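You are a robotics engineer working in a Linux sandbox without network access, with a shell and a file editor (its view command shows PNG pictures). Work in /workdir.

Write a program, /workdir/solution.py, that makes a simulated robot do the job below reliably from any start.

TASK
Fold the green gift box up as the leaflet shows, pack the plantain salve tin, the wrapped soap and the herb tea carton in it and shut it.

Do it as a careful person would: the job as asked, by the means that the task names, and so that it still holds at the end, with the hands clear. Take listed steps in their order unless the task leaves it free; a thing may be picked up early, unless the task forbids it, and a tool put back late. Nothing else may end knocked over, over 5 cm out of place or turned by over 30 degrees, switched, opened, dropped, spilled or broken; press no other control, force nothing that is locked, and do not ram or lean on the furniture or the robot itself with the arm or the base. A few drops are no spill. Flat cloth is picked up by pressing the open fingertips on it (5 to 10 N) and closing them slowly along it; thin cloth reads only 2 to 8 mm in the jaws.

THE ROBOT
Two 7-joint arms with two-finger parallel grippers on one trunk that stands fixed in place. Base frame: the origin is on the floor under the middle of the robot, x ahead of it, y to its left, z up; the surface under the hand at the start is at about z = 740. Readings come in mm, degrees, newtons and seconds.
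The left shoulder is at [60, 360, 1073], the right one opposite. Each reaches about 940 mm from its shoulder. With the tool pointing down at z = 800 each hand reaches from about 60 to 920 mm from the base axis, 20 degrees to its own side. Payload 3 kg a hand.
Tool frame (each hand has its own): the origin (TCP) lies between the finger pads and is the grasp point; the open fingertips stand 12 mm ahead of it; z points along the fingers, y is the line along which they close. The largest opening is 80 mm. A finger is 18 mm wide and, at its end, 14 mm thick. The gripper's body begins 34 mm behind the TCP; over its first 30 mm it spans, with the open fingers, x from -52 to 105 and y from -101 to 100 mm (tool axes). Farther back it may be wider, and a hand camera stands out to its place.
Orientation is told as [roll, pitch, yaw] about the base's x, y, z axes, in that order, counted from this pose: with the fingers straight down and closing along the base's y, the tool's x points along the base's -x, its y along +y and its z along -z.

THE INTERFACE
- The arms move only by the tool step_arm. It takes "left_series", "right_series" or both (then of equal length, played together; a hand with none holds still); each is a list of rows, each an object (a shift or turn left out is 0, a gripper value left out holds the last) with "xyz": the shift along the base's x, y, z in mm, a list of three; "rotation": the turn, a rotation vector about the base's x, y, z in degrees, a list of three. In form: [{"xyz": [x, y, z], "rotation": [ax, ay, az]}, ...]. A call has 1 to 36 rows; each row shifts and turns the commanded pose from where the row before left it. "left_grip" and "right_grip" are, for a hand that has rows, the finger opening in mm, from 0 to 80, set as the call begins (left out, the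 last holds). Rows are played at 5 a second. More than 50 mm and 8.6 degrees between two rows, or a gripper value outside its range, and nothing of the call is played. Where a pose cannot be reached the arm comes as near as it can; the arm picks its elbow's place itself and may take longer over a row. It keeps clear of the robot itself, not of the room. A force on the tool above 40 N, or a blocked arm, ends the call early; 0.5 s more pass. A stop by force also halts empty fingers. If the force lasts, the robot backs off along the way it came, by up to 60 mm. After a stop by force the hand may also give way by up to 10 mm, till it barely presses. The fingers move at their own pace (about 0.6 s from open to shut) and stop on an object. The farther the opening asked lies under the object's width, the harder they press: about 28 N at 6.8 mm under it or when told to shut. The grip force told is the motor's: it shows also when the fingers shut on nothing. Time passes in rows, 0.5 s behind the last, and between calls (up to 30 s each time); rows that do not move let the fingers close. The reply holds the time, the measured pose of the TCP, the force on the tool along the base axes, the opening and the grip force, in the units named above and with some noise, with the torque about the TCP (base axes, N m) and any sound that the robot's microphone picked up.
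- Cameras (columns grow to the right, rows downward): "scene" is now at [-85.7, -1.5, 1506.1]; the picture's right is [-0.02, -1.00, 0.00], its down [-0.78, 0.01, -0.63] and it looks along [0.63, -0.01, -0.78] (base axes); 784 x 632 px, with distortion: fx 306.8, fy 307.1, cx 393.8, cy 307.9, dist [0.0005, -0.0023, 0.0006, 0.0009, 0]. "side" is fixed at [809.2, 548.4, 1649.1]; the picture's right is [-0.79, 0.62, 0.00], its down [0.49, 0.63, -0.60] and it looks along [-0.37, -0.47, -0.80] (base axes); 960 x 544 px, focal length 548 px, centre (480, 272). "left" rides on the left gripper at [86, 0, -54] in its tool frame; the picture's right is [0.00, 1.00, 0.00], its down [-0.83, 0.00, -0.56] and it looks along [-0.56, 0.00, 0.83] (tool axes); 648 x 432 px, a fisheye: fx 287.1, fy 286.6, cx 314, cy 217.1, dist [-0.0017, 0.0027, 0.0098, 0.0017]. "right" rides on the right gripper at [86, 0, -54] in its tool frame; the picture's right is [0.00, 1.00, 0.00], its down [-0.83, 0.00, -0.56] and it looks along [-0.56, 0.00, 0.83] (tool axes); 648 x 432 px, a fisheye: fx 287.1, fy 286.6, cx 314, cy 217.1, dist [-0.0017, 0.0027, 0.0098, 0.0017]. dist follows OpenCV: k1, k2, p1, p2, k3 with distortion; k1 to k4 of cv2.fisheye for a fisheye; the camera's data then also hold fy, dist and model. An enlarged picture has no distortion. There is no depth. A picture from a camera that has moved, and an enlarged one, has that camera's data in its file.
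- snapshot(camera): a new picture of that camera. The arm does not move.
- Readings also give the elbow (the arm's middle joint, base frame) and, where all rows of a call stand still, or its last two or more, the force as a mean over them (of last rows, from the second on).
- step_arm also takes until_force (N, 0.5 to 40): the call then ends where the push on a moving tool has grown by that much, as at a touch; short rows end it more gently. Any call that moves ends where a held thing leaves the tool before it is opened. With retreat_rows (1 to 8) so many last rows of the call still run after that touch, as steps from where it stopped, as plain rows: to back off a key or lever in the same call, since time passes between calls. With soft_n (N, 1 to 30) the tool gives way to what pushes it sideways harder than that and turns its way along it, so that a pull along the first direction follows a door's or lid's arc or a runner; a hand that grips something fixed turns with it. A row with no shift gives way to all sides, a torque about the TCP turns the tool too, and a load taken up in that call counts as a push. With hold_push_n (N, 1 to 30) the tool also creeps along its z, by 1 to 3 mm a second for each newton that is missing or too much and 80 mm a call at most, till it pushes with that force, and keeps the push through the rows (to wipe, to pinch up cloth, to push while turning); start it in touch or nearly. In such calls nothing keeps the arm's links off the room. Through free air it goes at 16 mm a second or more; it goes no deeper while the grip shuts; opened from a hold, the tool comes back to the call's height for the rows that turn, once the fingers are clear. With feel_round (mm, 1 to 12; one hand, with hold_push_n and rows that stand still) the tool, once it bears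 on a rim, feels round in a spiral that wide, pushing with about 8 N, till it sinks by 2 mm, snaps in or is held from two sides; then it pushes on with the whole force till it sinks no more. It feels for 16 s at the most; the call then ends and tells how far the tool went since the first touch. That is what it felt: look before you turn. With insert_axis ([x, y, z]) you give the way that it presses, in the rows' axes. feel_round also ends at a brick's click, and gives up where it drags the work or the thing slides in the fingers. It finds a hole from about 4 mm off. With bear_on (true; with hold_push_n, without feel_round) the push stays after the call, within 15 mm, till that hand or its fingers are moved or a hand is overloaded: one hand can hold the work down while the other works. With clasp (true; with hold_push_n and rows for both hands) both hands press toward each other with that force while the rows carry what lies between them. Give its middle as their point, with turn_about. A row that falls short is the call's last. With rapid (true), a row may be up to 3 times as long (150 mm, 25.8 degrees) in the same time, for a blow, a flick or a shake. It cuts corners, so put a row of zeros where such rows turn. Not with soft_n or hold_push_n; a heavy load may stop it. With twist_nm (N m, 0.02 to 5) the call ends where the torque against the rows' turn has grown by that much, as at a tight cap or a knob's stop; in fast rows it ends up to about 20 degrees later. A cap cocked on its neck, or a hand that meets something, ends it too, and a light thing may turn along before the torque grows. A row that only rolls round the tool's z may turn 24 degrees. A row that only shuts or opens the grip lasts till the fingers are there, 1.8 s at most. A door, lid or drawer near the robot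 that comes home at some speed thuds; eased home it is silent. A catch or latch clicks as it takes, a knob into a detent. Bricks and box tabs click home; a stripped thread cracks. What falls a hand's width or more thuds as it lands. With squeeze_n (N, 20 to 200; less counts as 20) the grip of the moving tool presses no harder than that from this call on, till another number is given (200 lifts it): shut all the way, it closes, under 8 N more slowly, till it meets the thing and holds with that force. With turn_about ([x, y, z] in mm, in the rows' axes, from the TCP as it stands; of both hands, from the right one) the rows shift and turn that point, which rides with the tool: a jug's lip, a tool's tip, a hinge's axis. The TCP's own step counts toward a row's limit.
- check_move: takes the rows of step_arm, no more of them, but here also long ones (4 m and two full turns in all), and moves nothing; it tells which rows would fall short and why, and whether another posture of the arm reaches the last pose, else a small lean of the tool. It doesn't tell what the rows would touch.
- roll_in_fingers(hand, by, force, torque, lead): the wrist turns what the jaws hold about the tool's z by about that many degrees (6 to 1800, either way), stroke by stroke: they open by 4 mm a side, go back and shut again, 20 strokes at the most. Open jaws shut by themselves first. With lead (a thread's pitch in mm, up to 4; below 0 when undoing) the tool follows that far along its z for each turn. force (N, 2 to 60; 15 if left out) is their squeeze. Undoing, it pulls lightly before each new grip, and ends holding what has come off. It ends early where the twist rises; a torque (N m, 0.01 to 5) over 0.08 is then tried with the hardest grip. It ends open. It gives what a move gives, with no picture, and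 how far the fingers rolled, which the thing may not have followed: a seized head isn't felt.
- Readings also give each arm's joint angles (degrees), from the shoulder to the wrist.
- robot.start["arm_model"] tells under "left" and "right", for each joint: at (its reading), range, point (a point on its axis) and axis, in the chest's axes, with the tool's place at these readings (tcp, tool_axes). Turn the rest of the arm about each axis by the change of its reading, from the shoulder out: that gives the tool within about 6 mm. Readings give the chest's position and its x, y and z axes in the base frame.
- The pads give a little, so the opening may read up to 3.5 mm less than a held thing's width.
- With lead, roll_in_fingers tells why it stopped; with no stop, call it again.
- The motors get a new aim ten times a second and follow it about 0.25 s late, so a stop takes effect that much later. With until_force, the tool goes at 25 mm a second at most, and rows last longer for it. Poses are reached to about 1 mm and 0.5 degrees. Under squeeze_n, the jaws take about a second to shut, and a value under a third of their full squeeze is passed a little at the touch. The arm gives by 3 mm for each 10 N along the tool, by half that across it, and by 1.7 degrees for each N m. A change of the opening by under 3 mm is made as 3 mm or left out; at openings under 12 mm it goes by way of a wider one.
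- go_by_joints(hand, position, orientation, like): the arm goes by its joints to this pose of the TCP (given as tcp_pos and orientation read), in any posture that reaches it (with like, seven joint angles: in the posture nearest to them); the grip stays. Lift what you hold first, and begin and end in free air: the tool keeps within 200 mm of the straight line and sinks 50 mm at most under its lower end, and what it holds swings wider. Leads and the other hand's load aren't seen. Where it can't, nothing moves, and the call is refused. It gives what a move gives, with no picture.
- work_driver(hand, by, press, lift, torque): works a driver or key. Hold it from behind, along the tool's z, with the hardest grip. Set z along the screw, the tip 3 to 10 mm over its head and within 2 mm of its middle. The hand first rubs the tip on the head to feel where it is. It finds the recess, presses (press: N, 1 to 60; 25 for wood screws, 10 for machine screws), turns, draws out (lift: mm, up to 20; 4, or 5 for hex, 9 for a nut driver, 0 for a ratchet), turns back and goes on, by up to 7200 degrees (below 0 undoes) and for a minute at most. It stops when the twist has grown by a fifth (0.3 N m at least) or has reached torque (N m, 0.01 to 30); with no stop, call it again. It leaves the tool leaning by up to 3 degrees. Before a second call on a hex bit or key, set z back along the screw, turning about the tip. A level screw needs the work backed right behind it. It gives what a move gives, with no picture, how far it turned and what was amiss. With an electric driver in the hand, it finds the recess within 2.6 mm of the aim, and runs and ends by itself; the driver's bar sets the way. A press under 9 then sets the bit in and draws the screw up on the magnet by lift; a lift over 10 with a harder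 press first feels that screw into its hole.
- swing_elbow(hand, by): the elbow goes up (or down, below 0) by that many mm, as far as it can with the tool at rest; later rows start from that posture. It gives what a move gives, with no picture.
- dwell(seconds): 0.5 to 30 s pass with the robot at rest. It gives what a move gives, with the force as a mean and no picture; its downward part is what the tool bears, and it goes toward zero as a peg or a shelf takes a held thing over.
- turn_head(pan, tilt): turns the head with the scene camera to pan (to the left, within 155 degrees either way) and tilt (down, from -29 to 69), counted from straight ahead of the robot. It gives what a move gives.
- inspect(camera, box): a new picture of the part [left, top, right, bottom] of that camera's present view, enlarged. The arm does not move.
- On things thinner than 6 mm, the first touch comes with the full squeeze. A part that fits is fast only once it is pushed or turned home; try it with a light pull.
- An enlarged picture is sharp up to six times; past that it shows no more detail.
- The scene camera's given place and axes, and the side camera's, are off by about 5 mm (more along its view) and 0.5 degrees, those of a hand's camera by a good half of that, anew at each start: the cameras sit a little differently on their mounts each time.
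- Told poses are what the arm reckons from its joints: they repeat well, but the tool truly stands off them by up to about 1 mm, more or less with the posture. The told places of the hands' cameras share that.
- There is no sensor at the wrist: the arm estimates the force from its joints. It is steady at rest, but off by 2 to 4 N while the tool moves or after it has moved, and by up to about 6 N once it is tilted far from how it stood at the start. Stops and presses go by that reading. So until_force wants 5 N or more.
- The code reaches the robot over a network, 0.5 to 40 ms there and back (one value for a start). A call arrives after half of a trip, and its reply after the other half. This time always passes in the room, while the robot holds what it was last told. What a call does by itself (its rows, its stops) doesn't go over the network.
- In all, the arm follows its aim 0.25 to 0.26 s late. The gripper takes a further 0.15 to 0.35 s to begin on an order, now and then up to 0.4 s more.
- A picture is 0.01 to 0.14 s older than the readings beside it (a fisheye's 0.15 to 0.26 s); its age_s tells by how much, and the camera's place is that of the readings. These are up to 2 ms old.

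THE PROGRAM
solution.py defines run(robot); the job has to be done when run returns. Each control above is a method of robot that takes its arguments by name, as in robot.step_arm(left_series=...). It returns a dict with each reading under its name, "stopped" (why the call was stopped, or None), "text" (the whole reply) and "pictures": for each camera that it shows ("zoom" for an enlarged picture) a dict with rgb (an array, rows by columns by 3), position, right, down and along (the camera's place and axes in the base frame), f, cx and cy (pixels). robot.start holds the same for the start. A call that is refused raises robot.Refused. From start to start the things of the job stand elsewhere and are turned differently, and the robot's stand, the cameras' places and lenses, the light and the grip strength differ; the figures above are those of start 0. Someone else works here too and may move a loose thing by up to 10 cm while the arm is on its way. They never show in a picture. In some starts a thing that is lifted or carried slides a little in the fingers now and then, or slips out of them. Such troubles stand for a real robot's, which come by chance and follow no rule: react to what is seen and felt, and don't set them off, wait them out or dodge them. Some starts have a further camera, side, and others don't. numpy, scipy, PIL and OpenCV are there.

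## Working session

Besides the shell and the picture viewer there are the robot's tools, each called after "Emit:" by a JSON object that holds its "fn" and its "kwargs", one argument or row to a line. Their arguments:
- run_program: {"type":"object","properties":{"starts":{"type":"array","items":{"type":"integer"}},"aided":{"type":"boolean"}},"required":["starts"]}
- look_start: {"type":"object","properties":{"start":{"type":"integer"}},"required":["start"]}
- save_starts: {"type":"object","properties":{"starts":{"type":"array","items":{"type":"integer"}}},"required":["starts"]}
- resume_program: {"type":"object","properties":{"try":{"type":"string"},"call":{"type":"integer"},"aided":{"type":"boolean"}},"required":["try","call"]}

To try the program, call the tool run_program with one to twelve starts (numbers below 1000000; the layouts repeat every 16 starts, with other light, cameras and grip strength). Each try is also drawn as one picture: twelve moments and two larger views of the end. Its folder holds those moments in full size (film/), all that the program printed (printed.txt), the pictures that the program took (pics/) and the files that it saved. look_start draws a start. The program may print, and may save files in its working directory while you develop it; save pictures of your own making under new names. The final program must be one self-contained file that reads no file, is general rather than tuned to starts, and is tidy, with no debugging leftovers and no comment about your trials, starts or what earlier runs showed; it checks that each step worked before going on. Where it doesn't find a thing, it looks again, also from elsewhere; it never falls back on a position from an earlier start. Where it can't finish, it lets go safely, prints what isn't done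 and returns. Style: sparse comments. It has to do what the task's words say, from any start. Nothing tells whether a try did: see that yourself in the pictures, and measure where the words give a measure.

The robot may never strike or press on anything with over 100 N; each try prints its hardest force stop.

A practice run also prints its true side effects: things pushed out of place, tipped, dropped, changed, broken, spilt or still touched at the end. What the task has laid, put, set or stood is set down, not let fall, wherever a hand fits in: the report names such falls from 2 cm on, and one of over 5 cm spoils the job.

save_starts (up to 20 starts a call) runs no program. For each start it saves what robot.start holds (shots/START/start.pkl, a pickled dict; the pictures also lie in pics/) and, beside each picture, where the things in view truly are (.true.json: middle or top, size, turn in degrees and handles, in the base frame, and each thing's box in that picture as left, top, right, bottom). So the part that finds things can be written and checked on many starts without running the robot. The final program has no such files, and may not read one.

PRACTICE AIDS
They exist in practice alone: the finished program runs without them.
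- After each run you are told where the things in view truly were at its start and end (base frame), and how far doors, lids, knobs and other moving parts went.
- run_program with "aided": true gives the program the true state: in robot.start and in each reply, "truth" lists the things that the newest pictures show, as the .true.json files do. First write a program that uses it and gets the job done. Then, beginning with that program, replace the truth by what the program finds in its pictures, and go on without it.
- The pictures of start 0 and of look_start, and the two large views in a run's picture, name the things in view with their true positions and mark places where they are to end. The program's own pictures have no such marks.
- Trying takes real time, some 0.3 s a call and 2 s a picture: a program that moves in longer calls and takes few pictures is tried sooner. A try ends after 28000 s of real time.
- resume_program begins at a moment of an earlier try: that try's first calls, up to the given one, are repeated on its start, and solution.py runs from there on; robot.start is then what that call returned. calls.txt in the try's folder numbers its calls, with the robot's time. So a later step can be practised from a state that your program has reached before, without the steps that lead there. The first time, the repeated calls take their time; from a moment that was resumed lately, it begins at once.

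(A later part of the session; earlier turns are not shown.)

```bash
cd /workdir && cat src/c_sight.py
```

```text
GOODS = {'soap': (70, 44, 18), 'carton': (76, 42, 19), 'tin': (53, 53, 18)}
TINTS = {'soap': vec(-0.03, 0.67), 'carton': vec(-0.03, -0.7), 'tin': vec(-0.19, 0.22)}  # log R/G, log B/G, less the wood's
TINTS_IN_BOX = {'soap': vec(-0.12, 0.62), 'carton': vec(-0.13, -0.8), 'tin': vec(-0.27, 0.14), 'card': vec(-0.62, 0.03)}
WOOD = vec(0.34, -0.4)
GREEN = 0.07


class View:
    """An undistorted picture and its camera."""

    def __init__(self, picture, error):
        self.f, self.centre = picture['f'], vec(picture['cx'], picture['cy']) - 0.5
        self.told = vec(picture['position']), np.array([picture[axis] for axis in ('right', 'down', 'along')], float)
        self.correct(error)
        logs = np.log(cv2.GaussianBlur(np.float32(picture['rgb']), (0, 0), 0.7) + 4)
        self.light, self.tint = np.logaddexp(logs[..., 0], 3), logs[..., ::2] - logs[..., 1:2]
        wood = (self.tint[..., 0] > 0.2) & (abs(self.tint[..., 1] + 0.47) < 0.22) & (picture['rgb'][..., 0] < 245)
        if wood.sum() > 500:  # the table top, the lightest wood in sight, tells the colour cast
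            wood &= self.light >= np.percentile(self.light[wood], 60)
            self.tint -= np.median(self.tint[wood], axis=0) - WOOD
        self.green = -self.tint.max(axis=2) - GREEN

    def correct(self, error):
        """error: the camera's shift and turn on its mount."""
        eye, axes = self.told
        self.eye, self.axes = eye + error[:3] @ axes, Rotation.from_rotvec(error[3:], degrees=True).as_matrix() @ axes

    def project(self, points):
        rays = (points - self.eye) @ self.axes.T
        return self.centre + self.f * rays[..., :2] / np.maximum(rays[..., 2:], 1)

    def pixel_size(self, points):
        return (points - self.eye) @ self.axes[2] / self.f


def sample(image, pixels):
    return cv2.remap(image, np.float32(np.clip(pixels, -9, 9999)), None, cv2.INTER_LINEAR, borderValue=(np.nan,) * 4)


def grid(xs, ys, z):
    return np.stack(np.broadcast_arrays(xs[None], ys[:, None], z), axis=-1).astype(float)


def fill(image, polygon, value=1):
    cv2.fillPoly(image, [np.int32(np.round(np.asarray(polygon) * 16))], value, shift=4)
    return image


class Outline:
    """Points along the edges of all panels, and which of them a camera can see."""

    def __init__(self):
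        self.map = np.full((1200, 1200), -1, np.int16)
        rows = []
        for k, (*_, corners) in enumerate(PANELS.values()):
            corners = np.array(corners, float)
            fill(self.map, 2 * corners + 600, k)
            turning = np.sign(cv2.contourArea(np.float32(corners), True))
            for a, b in zip(corners, np.roll(corners, -1, axis=0)):
                n = int(np.linalg.norm(b - a) / 4)
                rows += [(k, *(a + (b - a) * (i + 0.5) / n), *unit(b - a) * turning) for i in range(n)]
        rows = np.array(rows)
        self.panel, self.flat = rows[:, 0].astype(int), rows[:, 1:3]
        self.along = np.c_[rows[:, 3:], np.zeros(len(rows))]
        self.outward = np.cross(self.along, (0, 0, 1))
        self.cut = self.panel_at(self.flat + 1.2 * self.outward[:, :2]) < 0

    def panel_at(self, flat):
        column, row = np.int32(np.clip(2 * flat + 600.5, 0, 1199)).T
        return self.map[row, column].T

    def hits(self, turns, shifts, eye, points):
        """How far in front of each point its line of sight meets each panel; NaN where it misses."""
        start, ends = (eye - shifts)[:, None] @ turns, (points - shifts[:, None]) @ turns
        part = (CARD / 2 - start[..., 2]) / (ends - start + 1e-9)[..., 2]
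        inside = self.panel_at((start + part[..., None] * (ends - start))[..., :2]) == np.arange(len(turns))[:, None]
        return np.where(inside, (1 - part) * np.linalg.norm(points - eye, axis=1), np.nan)

    def seen(self, box, view):
        """Where a green face should end in the picture: panels, points of the flat blank, and the way out in pixels."""
        turns, shifts = box.placed()
        flat = np.c_[self.flat, box.faces(view.eye)[self.panel]]
        points = box.carry(self.panel, flat)
        along, outward = (np.einsum('nij,nj->ni', turns[self.panel], v) for v in (self.along, self.outward))
        sight = unit(points - view.eye)
        aside = unit(np.cross(sight, along))
        breadth = (aside * outward).sum(axis=1)
        aside *= np.sign(breadth)[:, None]
        hidden = (self.hits(turns, shifts, view.eye, points - aside) > 3).any(axis=0)
        beside = self.hits(turns, shifts, view.eye, points + 3.5 * aside)
        cut_shows = self.cut & ((outward * sight).sum(axis=1) < -0.4) & ~(beside > 3).any(axis=0)
        shown = ~hidden & (abs(breadth) > 0.08) & (np.isnan(beside).all(axis=0) | cut_shows)
        pixels = view.project(points)
        normals = unit(view.project(points + along) - pixels) @ ((0, 1), (-1, 0))
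        normals *= np.sign((normals * (view.project(points + aside) - pixels)).sum(axis=1))[:, None]
        shown &= (pixels > 3).all(axis=1) & (pixels < vec(view.green.shape[::-1]) - 4).all(axis=1)
        return self.panel[shown], flat[shown], normals[shown]


OUTLINE = Outline()


class Edges:
    """Pairs the edges that a box should show with the nearest ones in a picture."""

    def __init__(self, box, view, reach):
        panel, flat, normals = OUTLINE.seen(box, view)
        if len(panel) < 20:
            raise Trouble('the box is out of sight')
        points = box.carry(panel, flat)
        size, pixels = view.pixel_size(points), view.project(points)
        steps = np.arange(-reach - 1, reach + 0.1, 0.5)
        green = sample(view.green, pixels[:, None] + (steps / size[:, None])[..., None] * normals[:, None])
        before, after = green[:, 2:-1], green[:, 3:]
        ends = (green[:, :-3] > 0) & (before > 0) & (after <= 0)
        offsets = np.where(ends, steps[2:-1] + 0.5 * before / np.where(ends, before - after, 1), np.inf)
        offset = offsets[np.arange(len(panel)), abs(offsets).argmin(axis=1)]
        found = np.isfinite(offset)
        self.view, self.share, self.score = view, found.mean(), found.sum() - (~found).sum()
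        self.panel, self.flat, self.normals, self.size = panel[found], flat[found], normals[found], size[found]
        self.pixels = pixels[found] + (offset[found] / self.size + 0.5)[:, None] * self.normals

    def gaps(self, box):
        return ((self.view.project(box.carry(self.panel, self.flat)) - self.pixels) * self.normals).sum(axis=1) * self.size


def silhouette(box, view, shrink):
    image = np.zeros((view.green.shape[0] // shrink, view.green.shape[1] // shrink), np.uint8)
    for (*_, corners), turn, shift, z in zip(PANELS.values(), *box.placed(), box.faces(view.eye)):
        fill(image, (view.project(np.array(corners) @ turn.T[:2] + z * turn[:, 2] + shift) + 0.5) / shrink - 0.5)
    return image


def green_mask(view, shrink):
    rows, columns = (n // shrink for n in view.green.shape)
    return np.float32((view.green[:rows * shrink, :columns * shrink] > 0).reshape(rows, shrink, columns, shrink).mean(axis=(1, 3)))


def fit_silhouette(view, guess, loose):
    """Moves the box, then also its loose folds, one value at a time until it covers the green best."""
    worth = 0.4 - green_mask(view, 3)
    start = values = guess.values(loose)

    def cost(v):
        return (worth * silhouette(guess.with_values(v, loose), view, 3)).sum() + abs(v - start)[3:].sum()
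    best = cost(values)
    for step in (8, 8, 4, 4, 2, 2, 1):
        for axis in np.eye(len(values)):
            for change in (step * axis, -step * axis):
                while (trial := cost(values + change)) < best:
                    best, values = trial, values + change
    return guess.with_values(values, loose)


def fit_edges(view, box, loose, reaches=(12, 8, 5, 3)):
    start = box.values(loose)
    for reach in reaches:
        edges = Edges(box, view, reach)
        fit = least_squares(lambda v: np.r_[edges.gaps(box.with_values(v, loose)), 0.1 * (v - start)], box.values(loose),
                            loss='soft_l1', f_scale=reach / 6, max_nfev=12)
        box = box.with_values(fit.x, loose)
    return box


def fit_box(view, guesses, loose):
    """Of the fits from these guesses, the one whose edges show best: a panel before another one shows only by its cut edge."""
    fits = [fit_edges(view, fit_silhouette(view, guess, loose), loose) for guess in guesses]
    return max(fits, key=lambda box: Edges(box, view, 2).score)


def search_box(view, box):
    """Finds a box of this shape anywhere in the picture."""
    worth, found = green_mask(view, 4) - 0.5, []
    rows, columns = worth.shape
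    padded = np.pad(worth, ((rows // 2,) * 2, (columns // 2,) * 2), constant_values=-0.5)
    for yaw in range(0, 360, 6):
        trial = Box(box.x, box.y, yaw, box.folds)
        for _ in range(2):
            _, score, _, corner = cv2.minMaxLoc(cv2.matchTemplate(padded, np.float32(silhouette(trial, view, 4)), cv2.TM_CCORR))
            middle = trial.world(MIDDLE)
            pixel = view.project(middle) + 4 * (vec(corner) - (columns // 2, rows // 2))
            ray = vec((pixel - view.centre) / view.f, 1) @ view.axes
            dx, dy, _ = view.eye + ray * (TABLE_Z - view.eye[2]) / ray[2] - middle
            trial = Box(trial.x + dx, trial.y + dy, yaw, box.folds)
        found.append((score, trial))
    return max(found, key=lambda result: result[0])[1]


def fit_cameras(shots, blank):
    """Finds how each camera sits on its mount from (camera, view) pairs that all show the flat blank."""
    cameras = sorted({camera for camera, _ in shots})
    spread = np.concatenate([vec(5, 5, 8, 0.5, 0.5, 0.5) * (1 if camera == 'scene' else 0.55) for camera in cameras])
    edges = [Edges(fit_box(view, [blank], []), view, 5) for _, view in shots]

    def misfit(v):
        errors = dict(zip(cameras, v[3:].reshape(-1, 6)))
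        for camera, view in shots:
            view.correct(errors[camera])
        gaps = np.concatenate([e.gaps(Box(*v[:3])) for e in edges])
        return np.r_[gaps / (1 + gaps ** 2) ** 0.25, 3 * v[3:] / spread]
    values = np.r_[blank.values([]), 0 * spread]
    for _ in range(2):
        values = least_squares(misfit, values, max_nfev=15).x
        misfit(values)
        edges = [Edges(Box(*values[:3]), view, 2.5) for _, view in shots]
    if min(e.share for e in edges) < 0.6:
        raise Trouble('the cameras disagree about the blank')
    return Box(*values[:3]), dict(zip(cameras, values[3:].reshape(-1, 6)))


def darkening(views, frame, lengths, depths):
    """For lines along the frame's X, how much darker it is in front of them than behind."""
    drops = []
    for view in views:
        pixels = view.project(frame.world(grid(lengths, depths, 0)))
        light = np.where(sample(view.green, pixels) > 0, np.nan, sample(view.light, pixels))
        kernel = np.float32(np.r_[-np.ones(6), 0, np.ones(6)] / 6)[:, None]
        drops.append(np.tanh(cv2.filter2D(light, -1, kernel)))
    drops = np.hstack(drops)
    return np.nansum(drops, axis=1) / (np.isfinite(drops).sum(axis=1) + 20)


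def find_front_edge(views):
    """A frame on the table's front edge, straight ahead of the robot, with Y into the table."""
    depths = np.arange(200, 640, 1.5)
    scores = {yaw: darkening(views, Box(0, 0, yaw), np.arange(-350, 300, 5.0), depths) for yaw in np.arange(-108, -72, 0.5)}
    yaw = max(scores, key=lambda yaw: scores[yaw].max())
    if scores[yaw].max() < 0.15:
        raise Trouble("the table's edge is not to be seen")
    return Box(depths[scores[yaw].argmax()] / -sin(yaw), 0, yaw)


def find_right_end(view, edge):
    depths = np.arange(-750, -200, 3.0)
    scores = darkening([view], Box(edge.x, edge.y, edge.yaw + 90), np.arange(20, 280, 4.0), depths)
    return -depths[scores.argmax()] if scores.max() > 0.12 else 750


def likeness(view, name, boxed):
    tint, own = view.tint - WOOD, TINTS[name]
    if boxed:
        nearest = np.argmin([np.linalg.norm(tint - other, axis=2) for other in TINTS_IN_BOX.values()], axis=0)
        return np.float32(nearest == list(TINTS_IN_BOX).index(name))
    other = (view.green > 0) | {'tin': tint @ (1, 1) > 0.35, 'soap': tint @ (1, 1) < 0.2, 'carton': False}[name]
    return np.float32(np.where(other, 0, np.clip(tint @ own / (own @ own), 0, 1)))


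def find_good(view, name, box, frame, xs, ys):
    """The best match on this grid of the frame, which is the box's for a thing in it: its score (1 at best), place and yaw."""
    (length, width, height), boxed = GOODS[name], frame is box
    like = likeness(view, name, boxed)
    if boxed:
        opening = fill(np.zeros(like.shape, np.uint8), view.project(box.world([(x, y, 58) for x, y in mirrored([(84, -48), (84, 50)])])))
        like[opening == 0] = np.nan
    else:
        like[silhouette(box, view, 1) > 0] = 0
    if name == 'tin':
        shape = np.array([(25 * cos(a), 25 * sin(a), 0) for a in range(0, 360, 12)])
    else:
        shape = np.array([(a * width / 2, b * length / 2, 0) for a in (-1, 1) for b in (-1, 1)])
    lean = 0 if boxed or name == 'tin' else height / 2
    z = CARD * boxed + height - lean

    def match(xs, ys, yaws):
        step, spots = xs[1] - xs[0], grid(xs, ys, z)
        image = np.nan_to_num(sample(like, view.project(frame.world(spots))), nan=0.5)
        sight = spots.mean(axis=(0, 1)) - frame.local(view.eye)
        half, results = int(70 / step), []
        for yaw in yaws[:1] if name == 'tin' else yaws:
            corners = np.vstack([shape @ rot('z', yaw).T + t * lean * sight / sight[2] for t in (-1, 1)])[:, :2]
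            inside = fill(np.zeros((2 * half + 1,) * 2, np.uint8), cv2.convexHull(np.float32(corners))[:, 0] / step + half)
            around = (cv2.distanceTransform(1 - inside, cv2.DIST_L2, 5) < 9 / step) & (inside == 0)
            _, score, _, (i, j) = cv2.minMaxLoc(cv2.filter2D(image, -1, inside / inside.sum() - around / around.sum()))
            results.append((score, xs[i], ys[j], yaw))
        return max(results)
    _, x, y, yaw = match(xs, ys, np.arange(0, 180, 15))
    near = np.arange(-70, 70, 0.7)
    score, x, y, yaw = match(x + near, y + near, np.arange(yaw - 30, yaw + 30, 1.5))
    return score, frame.world((x, y, 0)), frame.yaw + yaw
```

```bash
cd /workdir && cat e.sh; ./e.sh 067_start5 880 1030; echo ------; ./e.sh 067_start11 600 1180
```

```text
#!/bin/bash
# e.sh RUN t0 t1 [regex] [width]: compact log
for d in /workdir/runs/$1*; do echo == $(basename $d); cat $d/log.txt | sed -E "s/  */ /g; s/\[ /[/g; s/array//g; s/stopped in //; s/the force on the tool passed its limit at/LIMIT/; s/ \(the readings are.*//; s/; the commanded pose.*//; s/'attempt:[0-9]*', //; s/ soap\[.*tin\[.*//; s/the force on the tool changed by as much as was asked/touch/" | awk -v a=${2:-0} -v b=${3:-9999} '/^\[[0-9]/{t=substr($1,2)+0} t>=a&&t<=b' | grep -E "${4:-.}" | cut -c1-${5:-190}; done
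== 067_start5
[881] pressed: r p[-0. -37.8 57.4] e[-0. 0.3 2.2] F[1.6 0.2 8.1] g39.6 lid=91 tuck=88 front=89 back=91 box[-0. -0.3 1. ] yaw-0.7 tilt0
[901.9] #104 Box(445.8,4.7,-86.0) sh0.88 [-0.2 0.7 1. ] lid=40 tuck=36 wingL=132/89 topL=90/95 innerL=90/85 wingR=78 topR=90/95 innerR=90/85
[925] lid 68: r p[0.4 -25. 77.1] e[0.4 -0.6 0.3] F[1.1 1.3 0.3] g39.6 box[0.7 0.1 1. ] yaw-1.0 tilt0
[928] pressed: r p[0.8 -39. 57.5] e[0.8 -1. 2.3] F[3.7 -3.2 5.3] g39.3 box[0.7 0.1 1. ] yaw-1.0 tilt0
[947.0] #107 Box(446.5,3.9,-86.4) sh0.92 [0.5 -0.1 0.6] lid=127 tuck=63 wingL=132/89 topL=90/95 innerL=90/85 wingR=78 topR=90/95 innerR=90/85
[961.7] ! ['shut_lid:989'] row 11 (right hand): LIMIT 112 N (the readi
[965.1] ! ['shut_lid:989'] row 4 (right hand): LIMIT 53 N (the reading
[968.5] ! ['shut_lid:989'] row 4 (right hand): LIMIT 53 N (the reading
[971.9] ! ['shut_lid:989'] row 4 (right hand): LIMIT 48 N (the reading
shut_lid: a move was cut short: row 4 (right hand): LIMIT 48 N
[984.4] #108 Box(450.8,14.5,-86.5) sh0.91 [0.8 0.5 0.5] lid=128 tuck=64 wingL=132/89 innerL=90/85 wingR=78 innerR=90/85
[999.8] ! ['shut_lid:989'] row 11 (right hand): LIMIT 71 N (the readin
[1003.1] ! ['shut_lid:989'] row 4 (right hand): LIMIT 49 N (the reading
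[1006.5] ! ['shut_lid:989'] row 4 (right hand): LIMIT 55 N (the reading
[1009.9] ! ['shut_lid:989'] row 4 (right hand): LIMIT 53 N (the reading
shut_lid: a move was cut short: row 4 (right hand): LIMIT 53 N
[1022.3] #109 Box(456.0,25.9,-86.9) sh0.91 [1. -0.1 0.1] lid=123 tuck=68 wingL=133/89 topL=90/94 innerL=90/85 wingR=78 innerR=90/85
shut_lid does not leave the card folded ['shut:1223', 'crease:1163']
[1022] fail: l p[-372.3 44.1 239.6] e[-0. 0.1 -0.4] F[-0. -0.1 1.2] g78.0 q[-3 -15 -2 148 -1 47 -5]
[1022] fail: r p[426.2 1.3 239.9] e[-0.4 0.1 -0.1] F[1.4 -0.2 -0.7] g64.8 q[-5 -15 0 148 0 47 -6]
------
== 067_start11
[600] width 21: l p[-85.3 -8.3 17.7] e[0.7 0.7 0.7] F[2.2 1. 0.9] g23.8 innerL=64 outerL=89 topL=97 box[-1.7 1.1 1. ] yaw-0.0 tilt0
[608] pressed: l p[-88.9 -7. 17.2] e[0.6 2. 10.9] F[-5. -6.2 27.6] g17.8 innerL=92 outerL=90 topL=77 box[-2.8 2. 1. ] yaw-0.0 tilt0
 90.4 76.6 91.7 rod [-75.2 5.4] ff 16.3
[616] pressed: l p[-89.4 -6.8 15.4] e[0.1 2.2 11.6] F[-7.2 -6.2 32.3] g16.3 innerL=96 topL=75 box[-2.8 2. 1. ] yaw-0.0 tilt0
 89.5 75.1 95.9 rod [-77.8 5.4] ff 15.7
[626] pressed: l p[-89.3 -18.1 15.6] e[0.2 1.9 11.6] F[-4.5 -5.9 30.3] g11.3 innerL=107 topL=70 box[0.2 2.2 1. ] yaw-0.0 tilt0
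 89.7 70.5 107.0 rod [-84.3 5.2] ff 3.7
[637] pressed: l p[-89.3 2. 15.8] e[0.2 2. 12. ] F[-6.7 -7.3 29.4] g11.0 innerL=109 box[-0. 5.2 1. ] yaw-0.0 tilt0
 90.1 69.9 108.6 rod [-85.3 5.2] ff 1.0
[656.5] #74 Box(437.3,-5.7,-93.8) sh0.96 [-0.7 -0.7 0.2] front=91 back=88 lid=6 feL=86 beL=84/90 outerL=88/90 topL=90/70 innerL=90/109
 #75 scene soap 0.18 [384.8 -41.8] [-269.2 -347.8] 20 0
 #78 left soap 0.86 [657.9 304.8] [3.9 -1.2] -2 0
[666] held soap: l p[-324.6 195.2 8.8] e[-0. -0.4 -0.2] F[0.1 0.6 1.6] g43.9
[688.7] #79 Box(438.2,6.8,-94.7) sh0.79 [0.2 -1.2 0.3] lid=3 beL=90/85 outerL=90/52 topL=90/55 innerL=90/63
 # in soap[-28 -3 12]0/0
 #80 scene soap 0.66 [435.9 35.1] [-1.1 -0.9] 2 0
 #81 scene soap 0.66 [435.9 35.1] [-1.1 -0.9] 2 0
[696.3] ! ['stow:1132', 'nudge:1122'] row 17 (left hand): touch; the 
[696.8] ! ['stow:1132', 'nudge:1124'] row 1 (left hand): LIMIT 40 N (the readings
[705.7] #82 Box(438.3,6.7,-94.7) sh0.79 [0.3 -1.3 0.3] lid=3 beL=90/84 outerL=90/47 topL=90/55 innerL=90/62
 # in soap[-50 0 12]0/0
 #83 scene soap 0.68 [440.6 57.4] [-1.4 -0.6] -1 0
 #84 scene soap 0.68 [440.6 57.4] [-1.4 -0.6] -1 0
 #85 scene carton 0.17 [459.1 -102. ] [-21.9 323. ] -3 0
 #88 right carton 0.81 [485. -424.] [4. 1.] -2 0
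[714] held carton: r p[425.8 77.7 9.3] e[0.2 -0.1 0.3] F[-0.5 0.2 0.8] g39.8
[739.6] #89 Box(438.3,6.9,-94.7) sh0.79 [0.3 -1.1 0.3] lid=3 feL=90/85 beL=90/83 outerL=90/39 topL=90/58 innerL=90/64
 # in soap[-50 0 12]0/0 carton[52 -1 12]3/0
 #90 scene carton 0.67 [432.1 -44.2] [0.1 -0.2] -1 0
 #91 scene carton 0.67 [432.1 -44.2] [0.1 -0.2] -1 0
 #92 scene tin 0.17 [458.8 109.9] [-86.2 -208.1] 0 0
 #93 scene tin 0.75 [539.7 316.4] [-5.3 -1.6] 0 0
 #94 scene tin 0.75 [539.7 316.4] [-5.3 -1.6] 0 0
 #95 left tin 0.74 [541.7 316.3] [-3.3 -1.7] 0 0
[749] held tin: l p[-317.3 77.4 9.1] e[-0.4 -0.3 0.1] F[0.2 -0.3 0.4] g51.8
[764.5] #96 Box(438.2,3.2,-94.5) sh0.80 [0.2 -0.8 0.5] lid=3 feL=90/86 beL=90/84 outerL=90/45 topL=90/58 innerL=90/64
 # in
 #97 scene tin 0.72 [437.3 9.3] [-0.7 2.3] 0 0
 #98 scene tin 0.72 [437.3 9.3] [-0.7 2.3] 0 0
[782] wing 90: r p[84.8 48.3 111.7] e[0.3 0. 0.4] F[0.9 1.5 -1.8] g49.7 innerL=64 wingR=90 topL=58 outerL=46 beL=93 box[-0.7 -1.3 2. ] yaw-0.5 tilt0
[793] wing held: r p[60.3 68.2 114.3] e[0.8 0.3 0.7] F[-0.6 -1. -1.9] g50.2 wingR=155 feL=95 beL=98 lid=-0 box[0.2 -0.2 1. ] yaw-0.5 tilt0
[805.5] #101 Box(437.8,3.0,-94.8) sh0.74 [-0.2 -0. 0.2] lid=2 beL=90/84 outerL=90/46 topL=90/58 innerL=90/64 wingR=90/92
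[836] tuck 90: r p[53.1 37.1 162.9] e[1.1 -0.9 0.9] F[0.1 -0.9 4.2] g49.9 feL=85 wingR=92 tuck=94 outerL=42 lid=10 beL=83 box[-1.1 1.1 1. ] yaw-0.2 tilt0
[852.5] #103 Box(438.2,2.9,-95.0) sh0.73 [0.2 -1.1 -0. ] lid=5 tuck=51 feL=90/85 beL=90/84 outerL=90/42 topL=90/57 innerL=90/64 wingR=91/92
[870] wing 90: l p[-85.5 46.5 109.7] e[-1. 0.4 0.2] F[-1.9 -2. 1.8] g50.2 topR=95 wingL=89 innerR=86 beL=87 lid=5 box[-1.1 -0.3 2. ] yaw0.0 tilt0
[881] wing held: l p[-60.2 65.5 113.6] e[-0.7 -0.2 0.4] F[0.5 -3. -0.7] g50.2 wingL=146 lid=2 beL=84 tuck=54 box[0.7 1.9 3. ] yaw-1.0 tilt1
[894.8] #106 Box(439.3,1.6,-95.3) sh0.72 [-0.7 -0.4 0.7] lid=3 tuck=50 feL=90/85 beL=90/83 wingL=90/89 outerL=90/40 topL=90/57 innerL=90/64 wingR=91/92 topR=90/95 innerR=90/85
[919.3] ! ['shut_lid:992'] row 19 (right hand): LIMIT 44 N (the readin
[923.7] ! ['shut_lid:992'] row 10 (right hand): LIMIT 43 N (the readin
[928.2] ! ['shut_lid:992'] row 9 (right hand): LIMIT 48 N (the reading
[933.1] ! ['shut_lid:992'] row 9 (right hand): LIMIT 43 N (the reading
shut_lid: a move was cut short: row 9 (right hand): LIMIT 43 N
[936.1] ! ['let_go:637'] row 2 (right hand): touch; the 
[947.0] #107 Box(422.9,2.5,-96.1) sh0.76 [-1.1 -1.5 0.9] lid=10 tuck=168 feL=90/85 beL=90/86 wingL=89/89 outerL=90/48 topL=90/44 innerL=90/78 wingR=91/92
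[970.1] #108 Box(447.5,-12.8,-92.9) sh0.79 [-0.5 -0.8 0.1] lid=4 tuck=170 beL=90/84 wingL=84/85 outerL=90/48 topL=90/46 innerL=90/75 wingR=91/92
[993.2] ! ['shut_lid:992'] row 21 (right hand): LIMIT 42 N (the readin
[998.5] ! ['shut_lid:992'] row 14 (right hand): LIMIT 48 N (the readin
[1002.8] ! ['shut_lid:992'] row 9 (right hand): LIMIT 47 N (the reading
[1007.6] ! ['shut_lid:992'] row 8 (right hand): LIMIT 42 N (the reading
shut_lid: a move was cut short: row 8 (right hand): LIMIT 42 N
[1021.7] #109 Box(408.2,-10.2,-95.1) sh0.79 [0.2 -1.2 -0.1] lid=11 tuck=172 wingL=86/86 outerL=90/54 topL=90/43 innerL=90/77 wingR=91/92
[1029.1] ! ['straighten:762', 'grip_front:748'] row 14 (right hand): LIMIT 82 N (the readin
[1031.0] ! ['straighten:762', 'grip_front:749'] row 2 (right hand): LIMIT 48 N (the reading
[1048.1] #110 Box(447.6,-7.4,-92.0) sh0.80 [-0.4 -1.4 -0. ] lid=3 tuck=174 beL=90/85 wingL=84/85 outerL=90/53 topL=90/45 innerL=90/73 wingR=92/92
[1072.0] ! ['shut_lid:992'] row 25 (right hand): LIMIT 43 N (the readin
[1076.6] ! ['shut_lid:992'] row 10 (right hand): LIMIT 43 N (the readin
[1080.5] ! ['shut_lid:992'] row 7 (right hand): LIMIT 45 N (the reading
[1085.4] ! ['shut_lid:992'] row 8 (right hand): LIMIT 47 N (the reading
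shut_lid: a move was cut short: row 8 (right hand): LIMIT 47 N
[1099.4] #111 Box(408.7,-2.7,-94.8) sh0.81 [-0.3 -0.7 0.2] lid=12 tuck=175 wingL=86/86 outerL=90/54 topL=90/43 innerL=90/77 wingR=92/92
[1106.8] ! ['straighten:762', 'grip_front:748'] row 14 (right hand): LIMIT 104 N (the readi
[1108.7] ! ['straighten:762', 'grip_front:749'] row 2 (right hand): LIMIT 47 N (the reading
[1110.0] ! ['straighten:762', 'grip_front:749'] row 4 (right hand): LIMIT 50 N (the reading
[1111.3] ! ['straighten:762', 'grip_front:749'] row 5 (right hand): LIMIT 55 N (the reading
[1112.7] ! ['straighten:762', 'grip_front:749'] row 5 (right hand): LIMIT 52 N (the reading
straighten: a move was cut short: row 5 (right hand): LIMIT 52 N
[1125.2] #112 Box(442.5,-6.9,-93.6) sh0.81 [-0.5 -0.9 0.4] lid=5 tuck=177 beL=90/86 wingL=85/85 outerL=90/54 topL=90/45 innerL=90/74 wingR=92/92
[1146.5] ! ['shut_lid:992'] row 24 (right hand): LIMIT 44 N (the readin
[1151.3] ! ['shut_lid:992'] row 11 (right hand): LIMIT 47 N (the readin
[1155.7] ! ['shut_lid:992'] row 7 (right hand): LIMIT 44 N (the reading
[1159.8] ! ['shut_lid:992'] row 7 (right hand): LIMIT 40 N (the reading
shut_lid: a move was cut short: row 7 (right hand): LIMIT 40 N
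[1173.9] #113 Box(404.8,-2.9,-95.9) sh0.80 [-0.2 -0.9 0.1] lid=12 tuck=177 wingL=85/85 outerL=90/55 topL=90/43 innerL=90/77 wingR=92/92
shut_lid does not leave the card folded ['shut:1223', 'crease:1163']
[1174] fail: l p[-408.4 33.8 240.3] e[0.1 0. 0.3] F[0.1 -0.5 -0.2] g78.0 q[-4 -15 -2 148 -1 47 -5]
[1174] fail: r p[387.2 115.6 240.3] e[-0.2 0.2 0.3] F[-1. 0.2 1.4] g66.2 q[-4 -15 -1 148 0 47 -5]
```

```bash
cd /workdir && ./e.sh 067_start11 380 660 . 220; ls runs/067_start5 | head -20; ls runs/067_start5/pics | tail -30
```

```text
== 067_start11
[380] ears in: l p[-82.7 0.5 14.1] e[-6.7 0.5 3.1] F[-16.9 -0.2 5. ] g51.6 beL=138 feL=134 front=84 back=89 box[0.7 -1.3 1. ] yaw-1.7 tilt0
[392.2] #46 Box(438.7,-4.8,-94.5) sh0.99 [-1.3 -0.8 0.5] front=84 back=87 lid=6 feL=80/79 beL=82 feR=81/75 beR=79/78
[416] down: r p[183.9 -36.5 39.2] e[-0.1 -0.5 0.2] F[-0.3 0.6 -2.2] g0.0 front=78 innerR=5 feL=79 topR=6 outerR=25 beL=82 back=84 box[-0.9 0.2 2. ] yaw0.5 tilt0
[427] up: r p[89.9 -36.3 99.4] e[-0.2 -0.3 0.8] F[-0. -0.7 -0.2] g0.0 front=90 feR=90 outerR=90 beR=90 back=82 box[0.1 0.3 1. ] yaw0.5 tilt0
[442.4] #49 Box(437.5,-4.9,-94.5) sh0.99 [-0.5 0.1 0.5] front=84 back=81 lid=6 feL=79 beL=82/82 feR=81/80 beR=80/79 outerR=50/49
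[458] holding: l p[-59.5 -53.5 33.6] e[0.5 -1.1 5.2] F[-1.6 -4.7 14. ] g2.9 front=91 innerR=1 topR=1 outerR=47 box[0.2 -1.4 2. ] yaw-0.5 tilt0
[462] up: r p[138.6 -9.5 105.7] e[0.3 -0.5 0.5] F[1.4 0.4 1. ] g50.4 innerR=3 topR=4 outerR=85 beR=88 box[0.2 -1.4 2. ] yaw-0.5 tilt0
[468] over: r p[82.5 -8.5 41.7] e[-0.3 0.5 1.5] F[-1.6 -1.2 3.7] g50.6 topR=66 innerR=60 outerR=90 beR=90 box[0.1 -0.4 2. ] yaw-0.5 tilt0
[470] width 38: r p[77.6 -9. 35.5] e[0.1 0. 1.5] F[-1.3 -0.4 2. ] g37.7 innerR=66 topR=68 outerR=89 box[0.1 -0.4 2. ] yaw-0.5 tilt0
[473] width 32: r p[80.4 -9. 25.4] e[-0.1 -0. 1.4] F[-1.6 1. 1.3] g32.2 innerR=70 topR=79 box[0.1 -0.4 2. ] yaw-0.5 tilt0
[475] width 26: r p[83.5 -9.2 17.8] e[0. -0.2 0.8] F[-2.6 -0.1 2. ] g26.4 innerR=81 box[0.1 -0.4 1. ] yaw-0.5 tilt0
[477] width 21: r p[85.8 -8.3 17.9] e[-0.2 0.7 0.9] F[-2.3 0. 1.1] g21.6 innerR=87 box[0.1 -0.4 2. ] yaw-0.5 tilt0
[486] pressed: r p[89.3 -8.1 15.8] e[-0.2 0.9 12.3] F[6.9 -8.5 33.7] g13.4 innerR=103 topR=71 front=85 box[1.1 -0.4 1. ] yaw-0.5 tilt0
 89.7 71.3 103.2 rod [81.3 5.3] ff 10.8
[496.6] ! ['roll_side:907', 'bear:290'] heard: click, click
[497] pressed: r p[89.2 -7.8 14.8] e[-0.3 1.2 12.1] F[5.2 -5.2 29.7] g10.3 outerR=90 innerR=99 topR=80 front=86 box[-0.9 -0.5 1. ] yaw-0.5 tilt0
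 90.0 79.9 99.3 rod [85.6 4. ] ff 5.8
[516.1] #59 Box(435.7,-4.2,-94.6) sh0.97 [-1.3 -0.2 0.4] front=89 back=87 lid=6 feL=79/79 beL=82/81 feR=83 beR=78/89 outerR=88/90
[540] down: l p[-183.9 -35.9 38.9] e[0.1 0.1 -0.2] F[-0.3 -1.8 -0.4] g0.0 innerL=5 front=89 topL=6 innerR=91 topR=88 outerL=24 back=88 box[-1.1 -1.8 12. ] yaw-0.4 tilt11
[551] up: l p[-90. -36.2 98.6] e[0.1 -0.2 -0. ] F[-1.9 0.2 1.1] g0.0 feL=90 outerL=90 box[-1.1 -1.8 1. ] yaw0.6 tilt0
[566.0] #62 Box(432.8,-3.6,-94.0) sh0.98 [-1.2 -0.6 0. ] front=91 back=87 lid=6 feL=86/86 beL=84/85 outerL=51/50
[581] holding: r p[60. -50.9 33.7] e[0. 1.5 5.2] F[-1.2 -2.3 9.9] g2.9 innerL=1 topL=1 outerL=49 box[-0.7 1.2 2. ] yaw-0.0 tilt0
[586] up: l p[-138.2 -7.8 105.9] e[0.1 1.2 0.7] F[-1.2 -1.3 0.5] g49.9 innerL=3 front=90 topL=3 outerL=86 box[-0.7 1.2 2. ] yaw-0.0 tilt0
[591] over: l p[-82.3 -8.2 41.7] e[0.5 0.8 1.5] F[2.1 1.3 2.4] g50.6 topL=99 innerL=20 outerL=90 beL=90 box[-0.7 1.2 2. ] yaw-0.0 tilt0
[593] width 38: l p[-77.3 -7.8 35.2] e[0.2 1.2 1.2] F[1.4 -0.6 2.1] g38.4 innerL=30 box[-0.7 1.2 1. ] yaw-0.0 tilt0
[596] width 32: l p[-80. -8.4 24.7] e[0.5 0.6 0.7] F[1. 0.2 1.7] g32.6 innerL=46 box[-0.7 1.2 2. ] yaw-0.0 tilt0
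[598] width 26: l p[-83.4 -8.2 17.7] e[0.1 0.8 0.7] F[-0.1 0.3 1.8] g26.9 innerL=58 box[-1.7 1.1 1. ] yaw-0.0 tilt0
[600] width 21: l p[-85.3 -8.3 17.7] e[0.7 0.7 0.7] F[2.2 1. 0.9] g23.8 innerL=64 outerL=89 topL=97 box[-1.7 1.1 1. ] yaw-0.0 tilt0
[608] pressed: l p[-88.9 -7. 17.2] e[0.6 2. 10.9] F[-5. -6.2 27.6] g17.8 innerL=92 outerL=90 topL=77 box[-2.8 2. 1. ] yaw-0.0 tilt0
 90.4 76.6 91.7 rod [-75.2 5.4] ff 16.3
[616] pressed: l p[-89.4 -6.8 15.4] e[0.1 2.2 11.6] F[-7.2 -6.2 32.3] g16.3 innerL=96 topL=75 box[-2.8 2. 1. ] yaw-0.0 tilt0
 89.5 75.1 95.9 rod [-77.8 5.4] ff 15.7
[626] pressed: l p[-89.3 -18.1 15.6] e[0.2 1.9 11.6] F[-4.5 -5.9 30.3] g11.3 innerL=107 topL=70 box[0.2 2.2 1. ] yaw-0.0 tilt0
 89.7 70.5 107.0 rod [-84.3 5.2] ff 3.7
[637] pressed: l p[-89.3 2. 15.8] e[0.2 2. 12. ] F[-6.7 -7.3 29.4] g11.0 innerL=109 box[-0. 5.2 1. ] yaw-0.0 tilt0
 90.1 69.9 108.6 rod [-85.3 5.2] ff 1.0
[656.5] #74 Box(437.3,-5.7,-93.8) sh0.96 [-0.7 -0.7 0.2] front=91 back=88 lid=6 feL=86 beL=84/90 outerL=88/90 topL=90/70 innerL=90/109
 #75 scene soap 0.18 [384.8 -41.8] [-269.2 -347.8] 20 0
 #78 left soap 0.86 [657.9 304.8] [3.9 -1.2] -2 0
calls.txt
film
film.png
log.txt
look007.pkl
look013.pkl
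look019.pkl
look025.pkl
look029.pkl
look033.pkl
look039.pkl
look041.pkl
look042.pkl
look045.pkl
look048.pkl
look051.pkl
look060.pkl
look063.pkl
look072.pkl
look077.pkl
507_zoom.json
507_zoom.png
515_zoom.json
515_zoom.png
527_zoom.json
527_zoom.png
537_zoom.json
537_zoom.png
548_zoom.json
548_zoom.png
552_zoom.json
552_zoom.png
560_zoom.json
560_zoom.png
572_zoom.json
572_zoom.png
577_zoom.json
577_zoom.png
586_zoom.json
586_zoom.png
598_zoom.json
598_zoom.png
600_zoom.json
600_zoom.png
609_zoom.json
609_zoom.png
633_zoom.json
633_zoom.png
659_zoom.json
659_zoom.png
```

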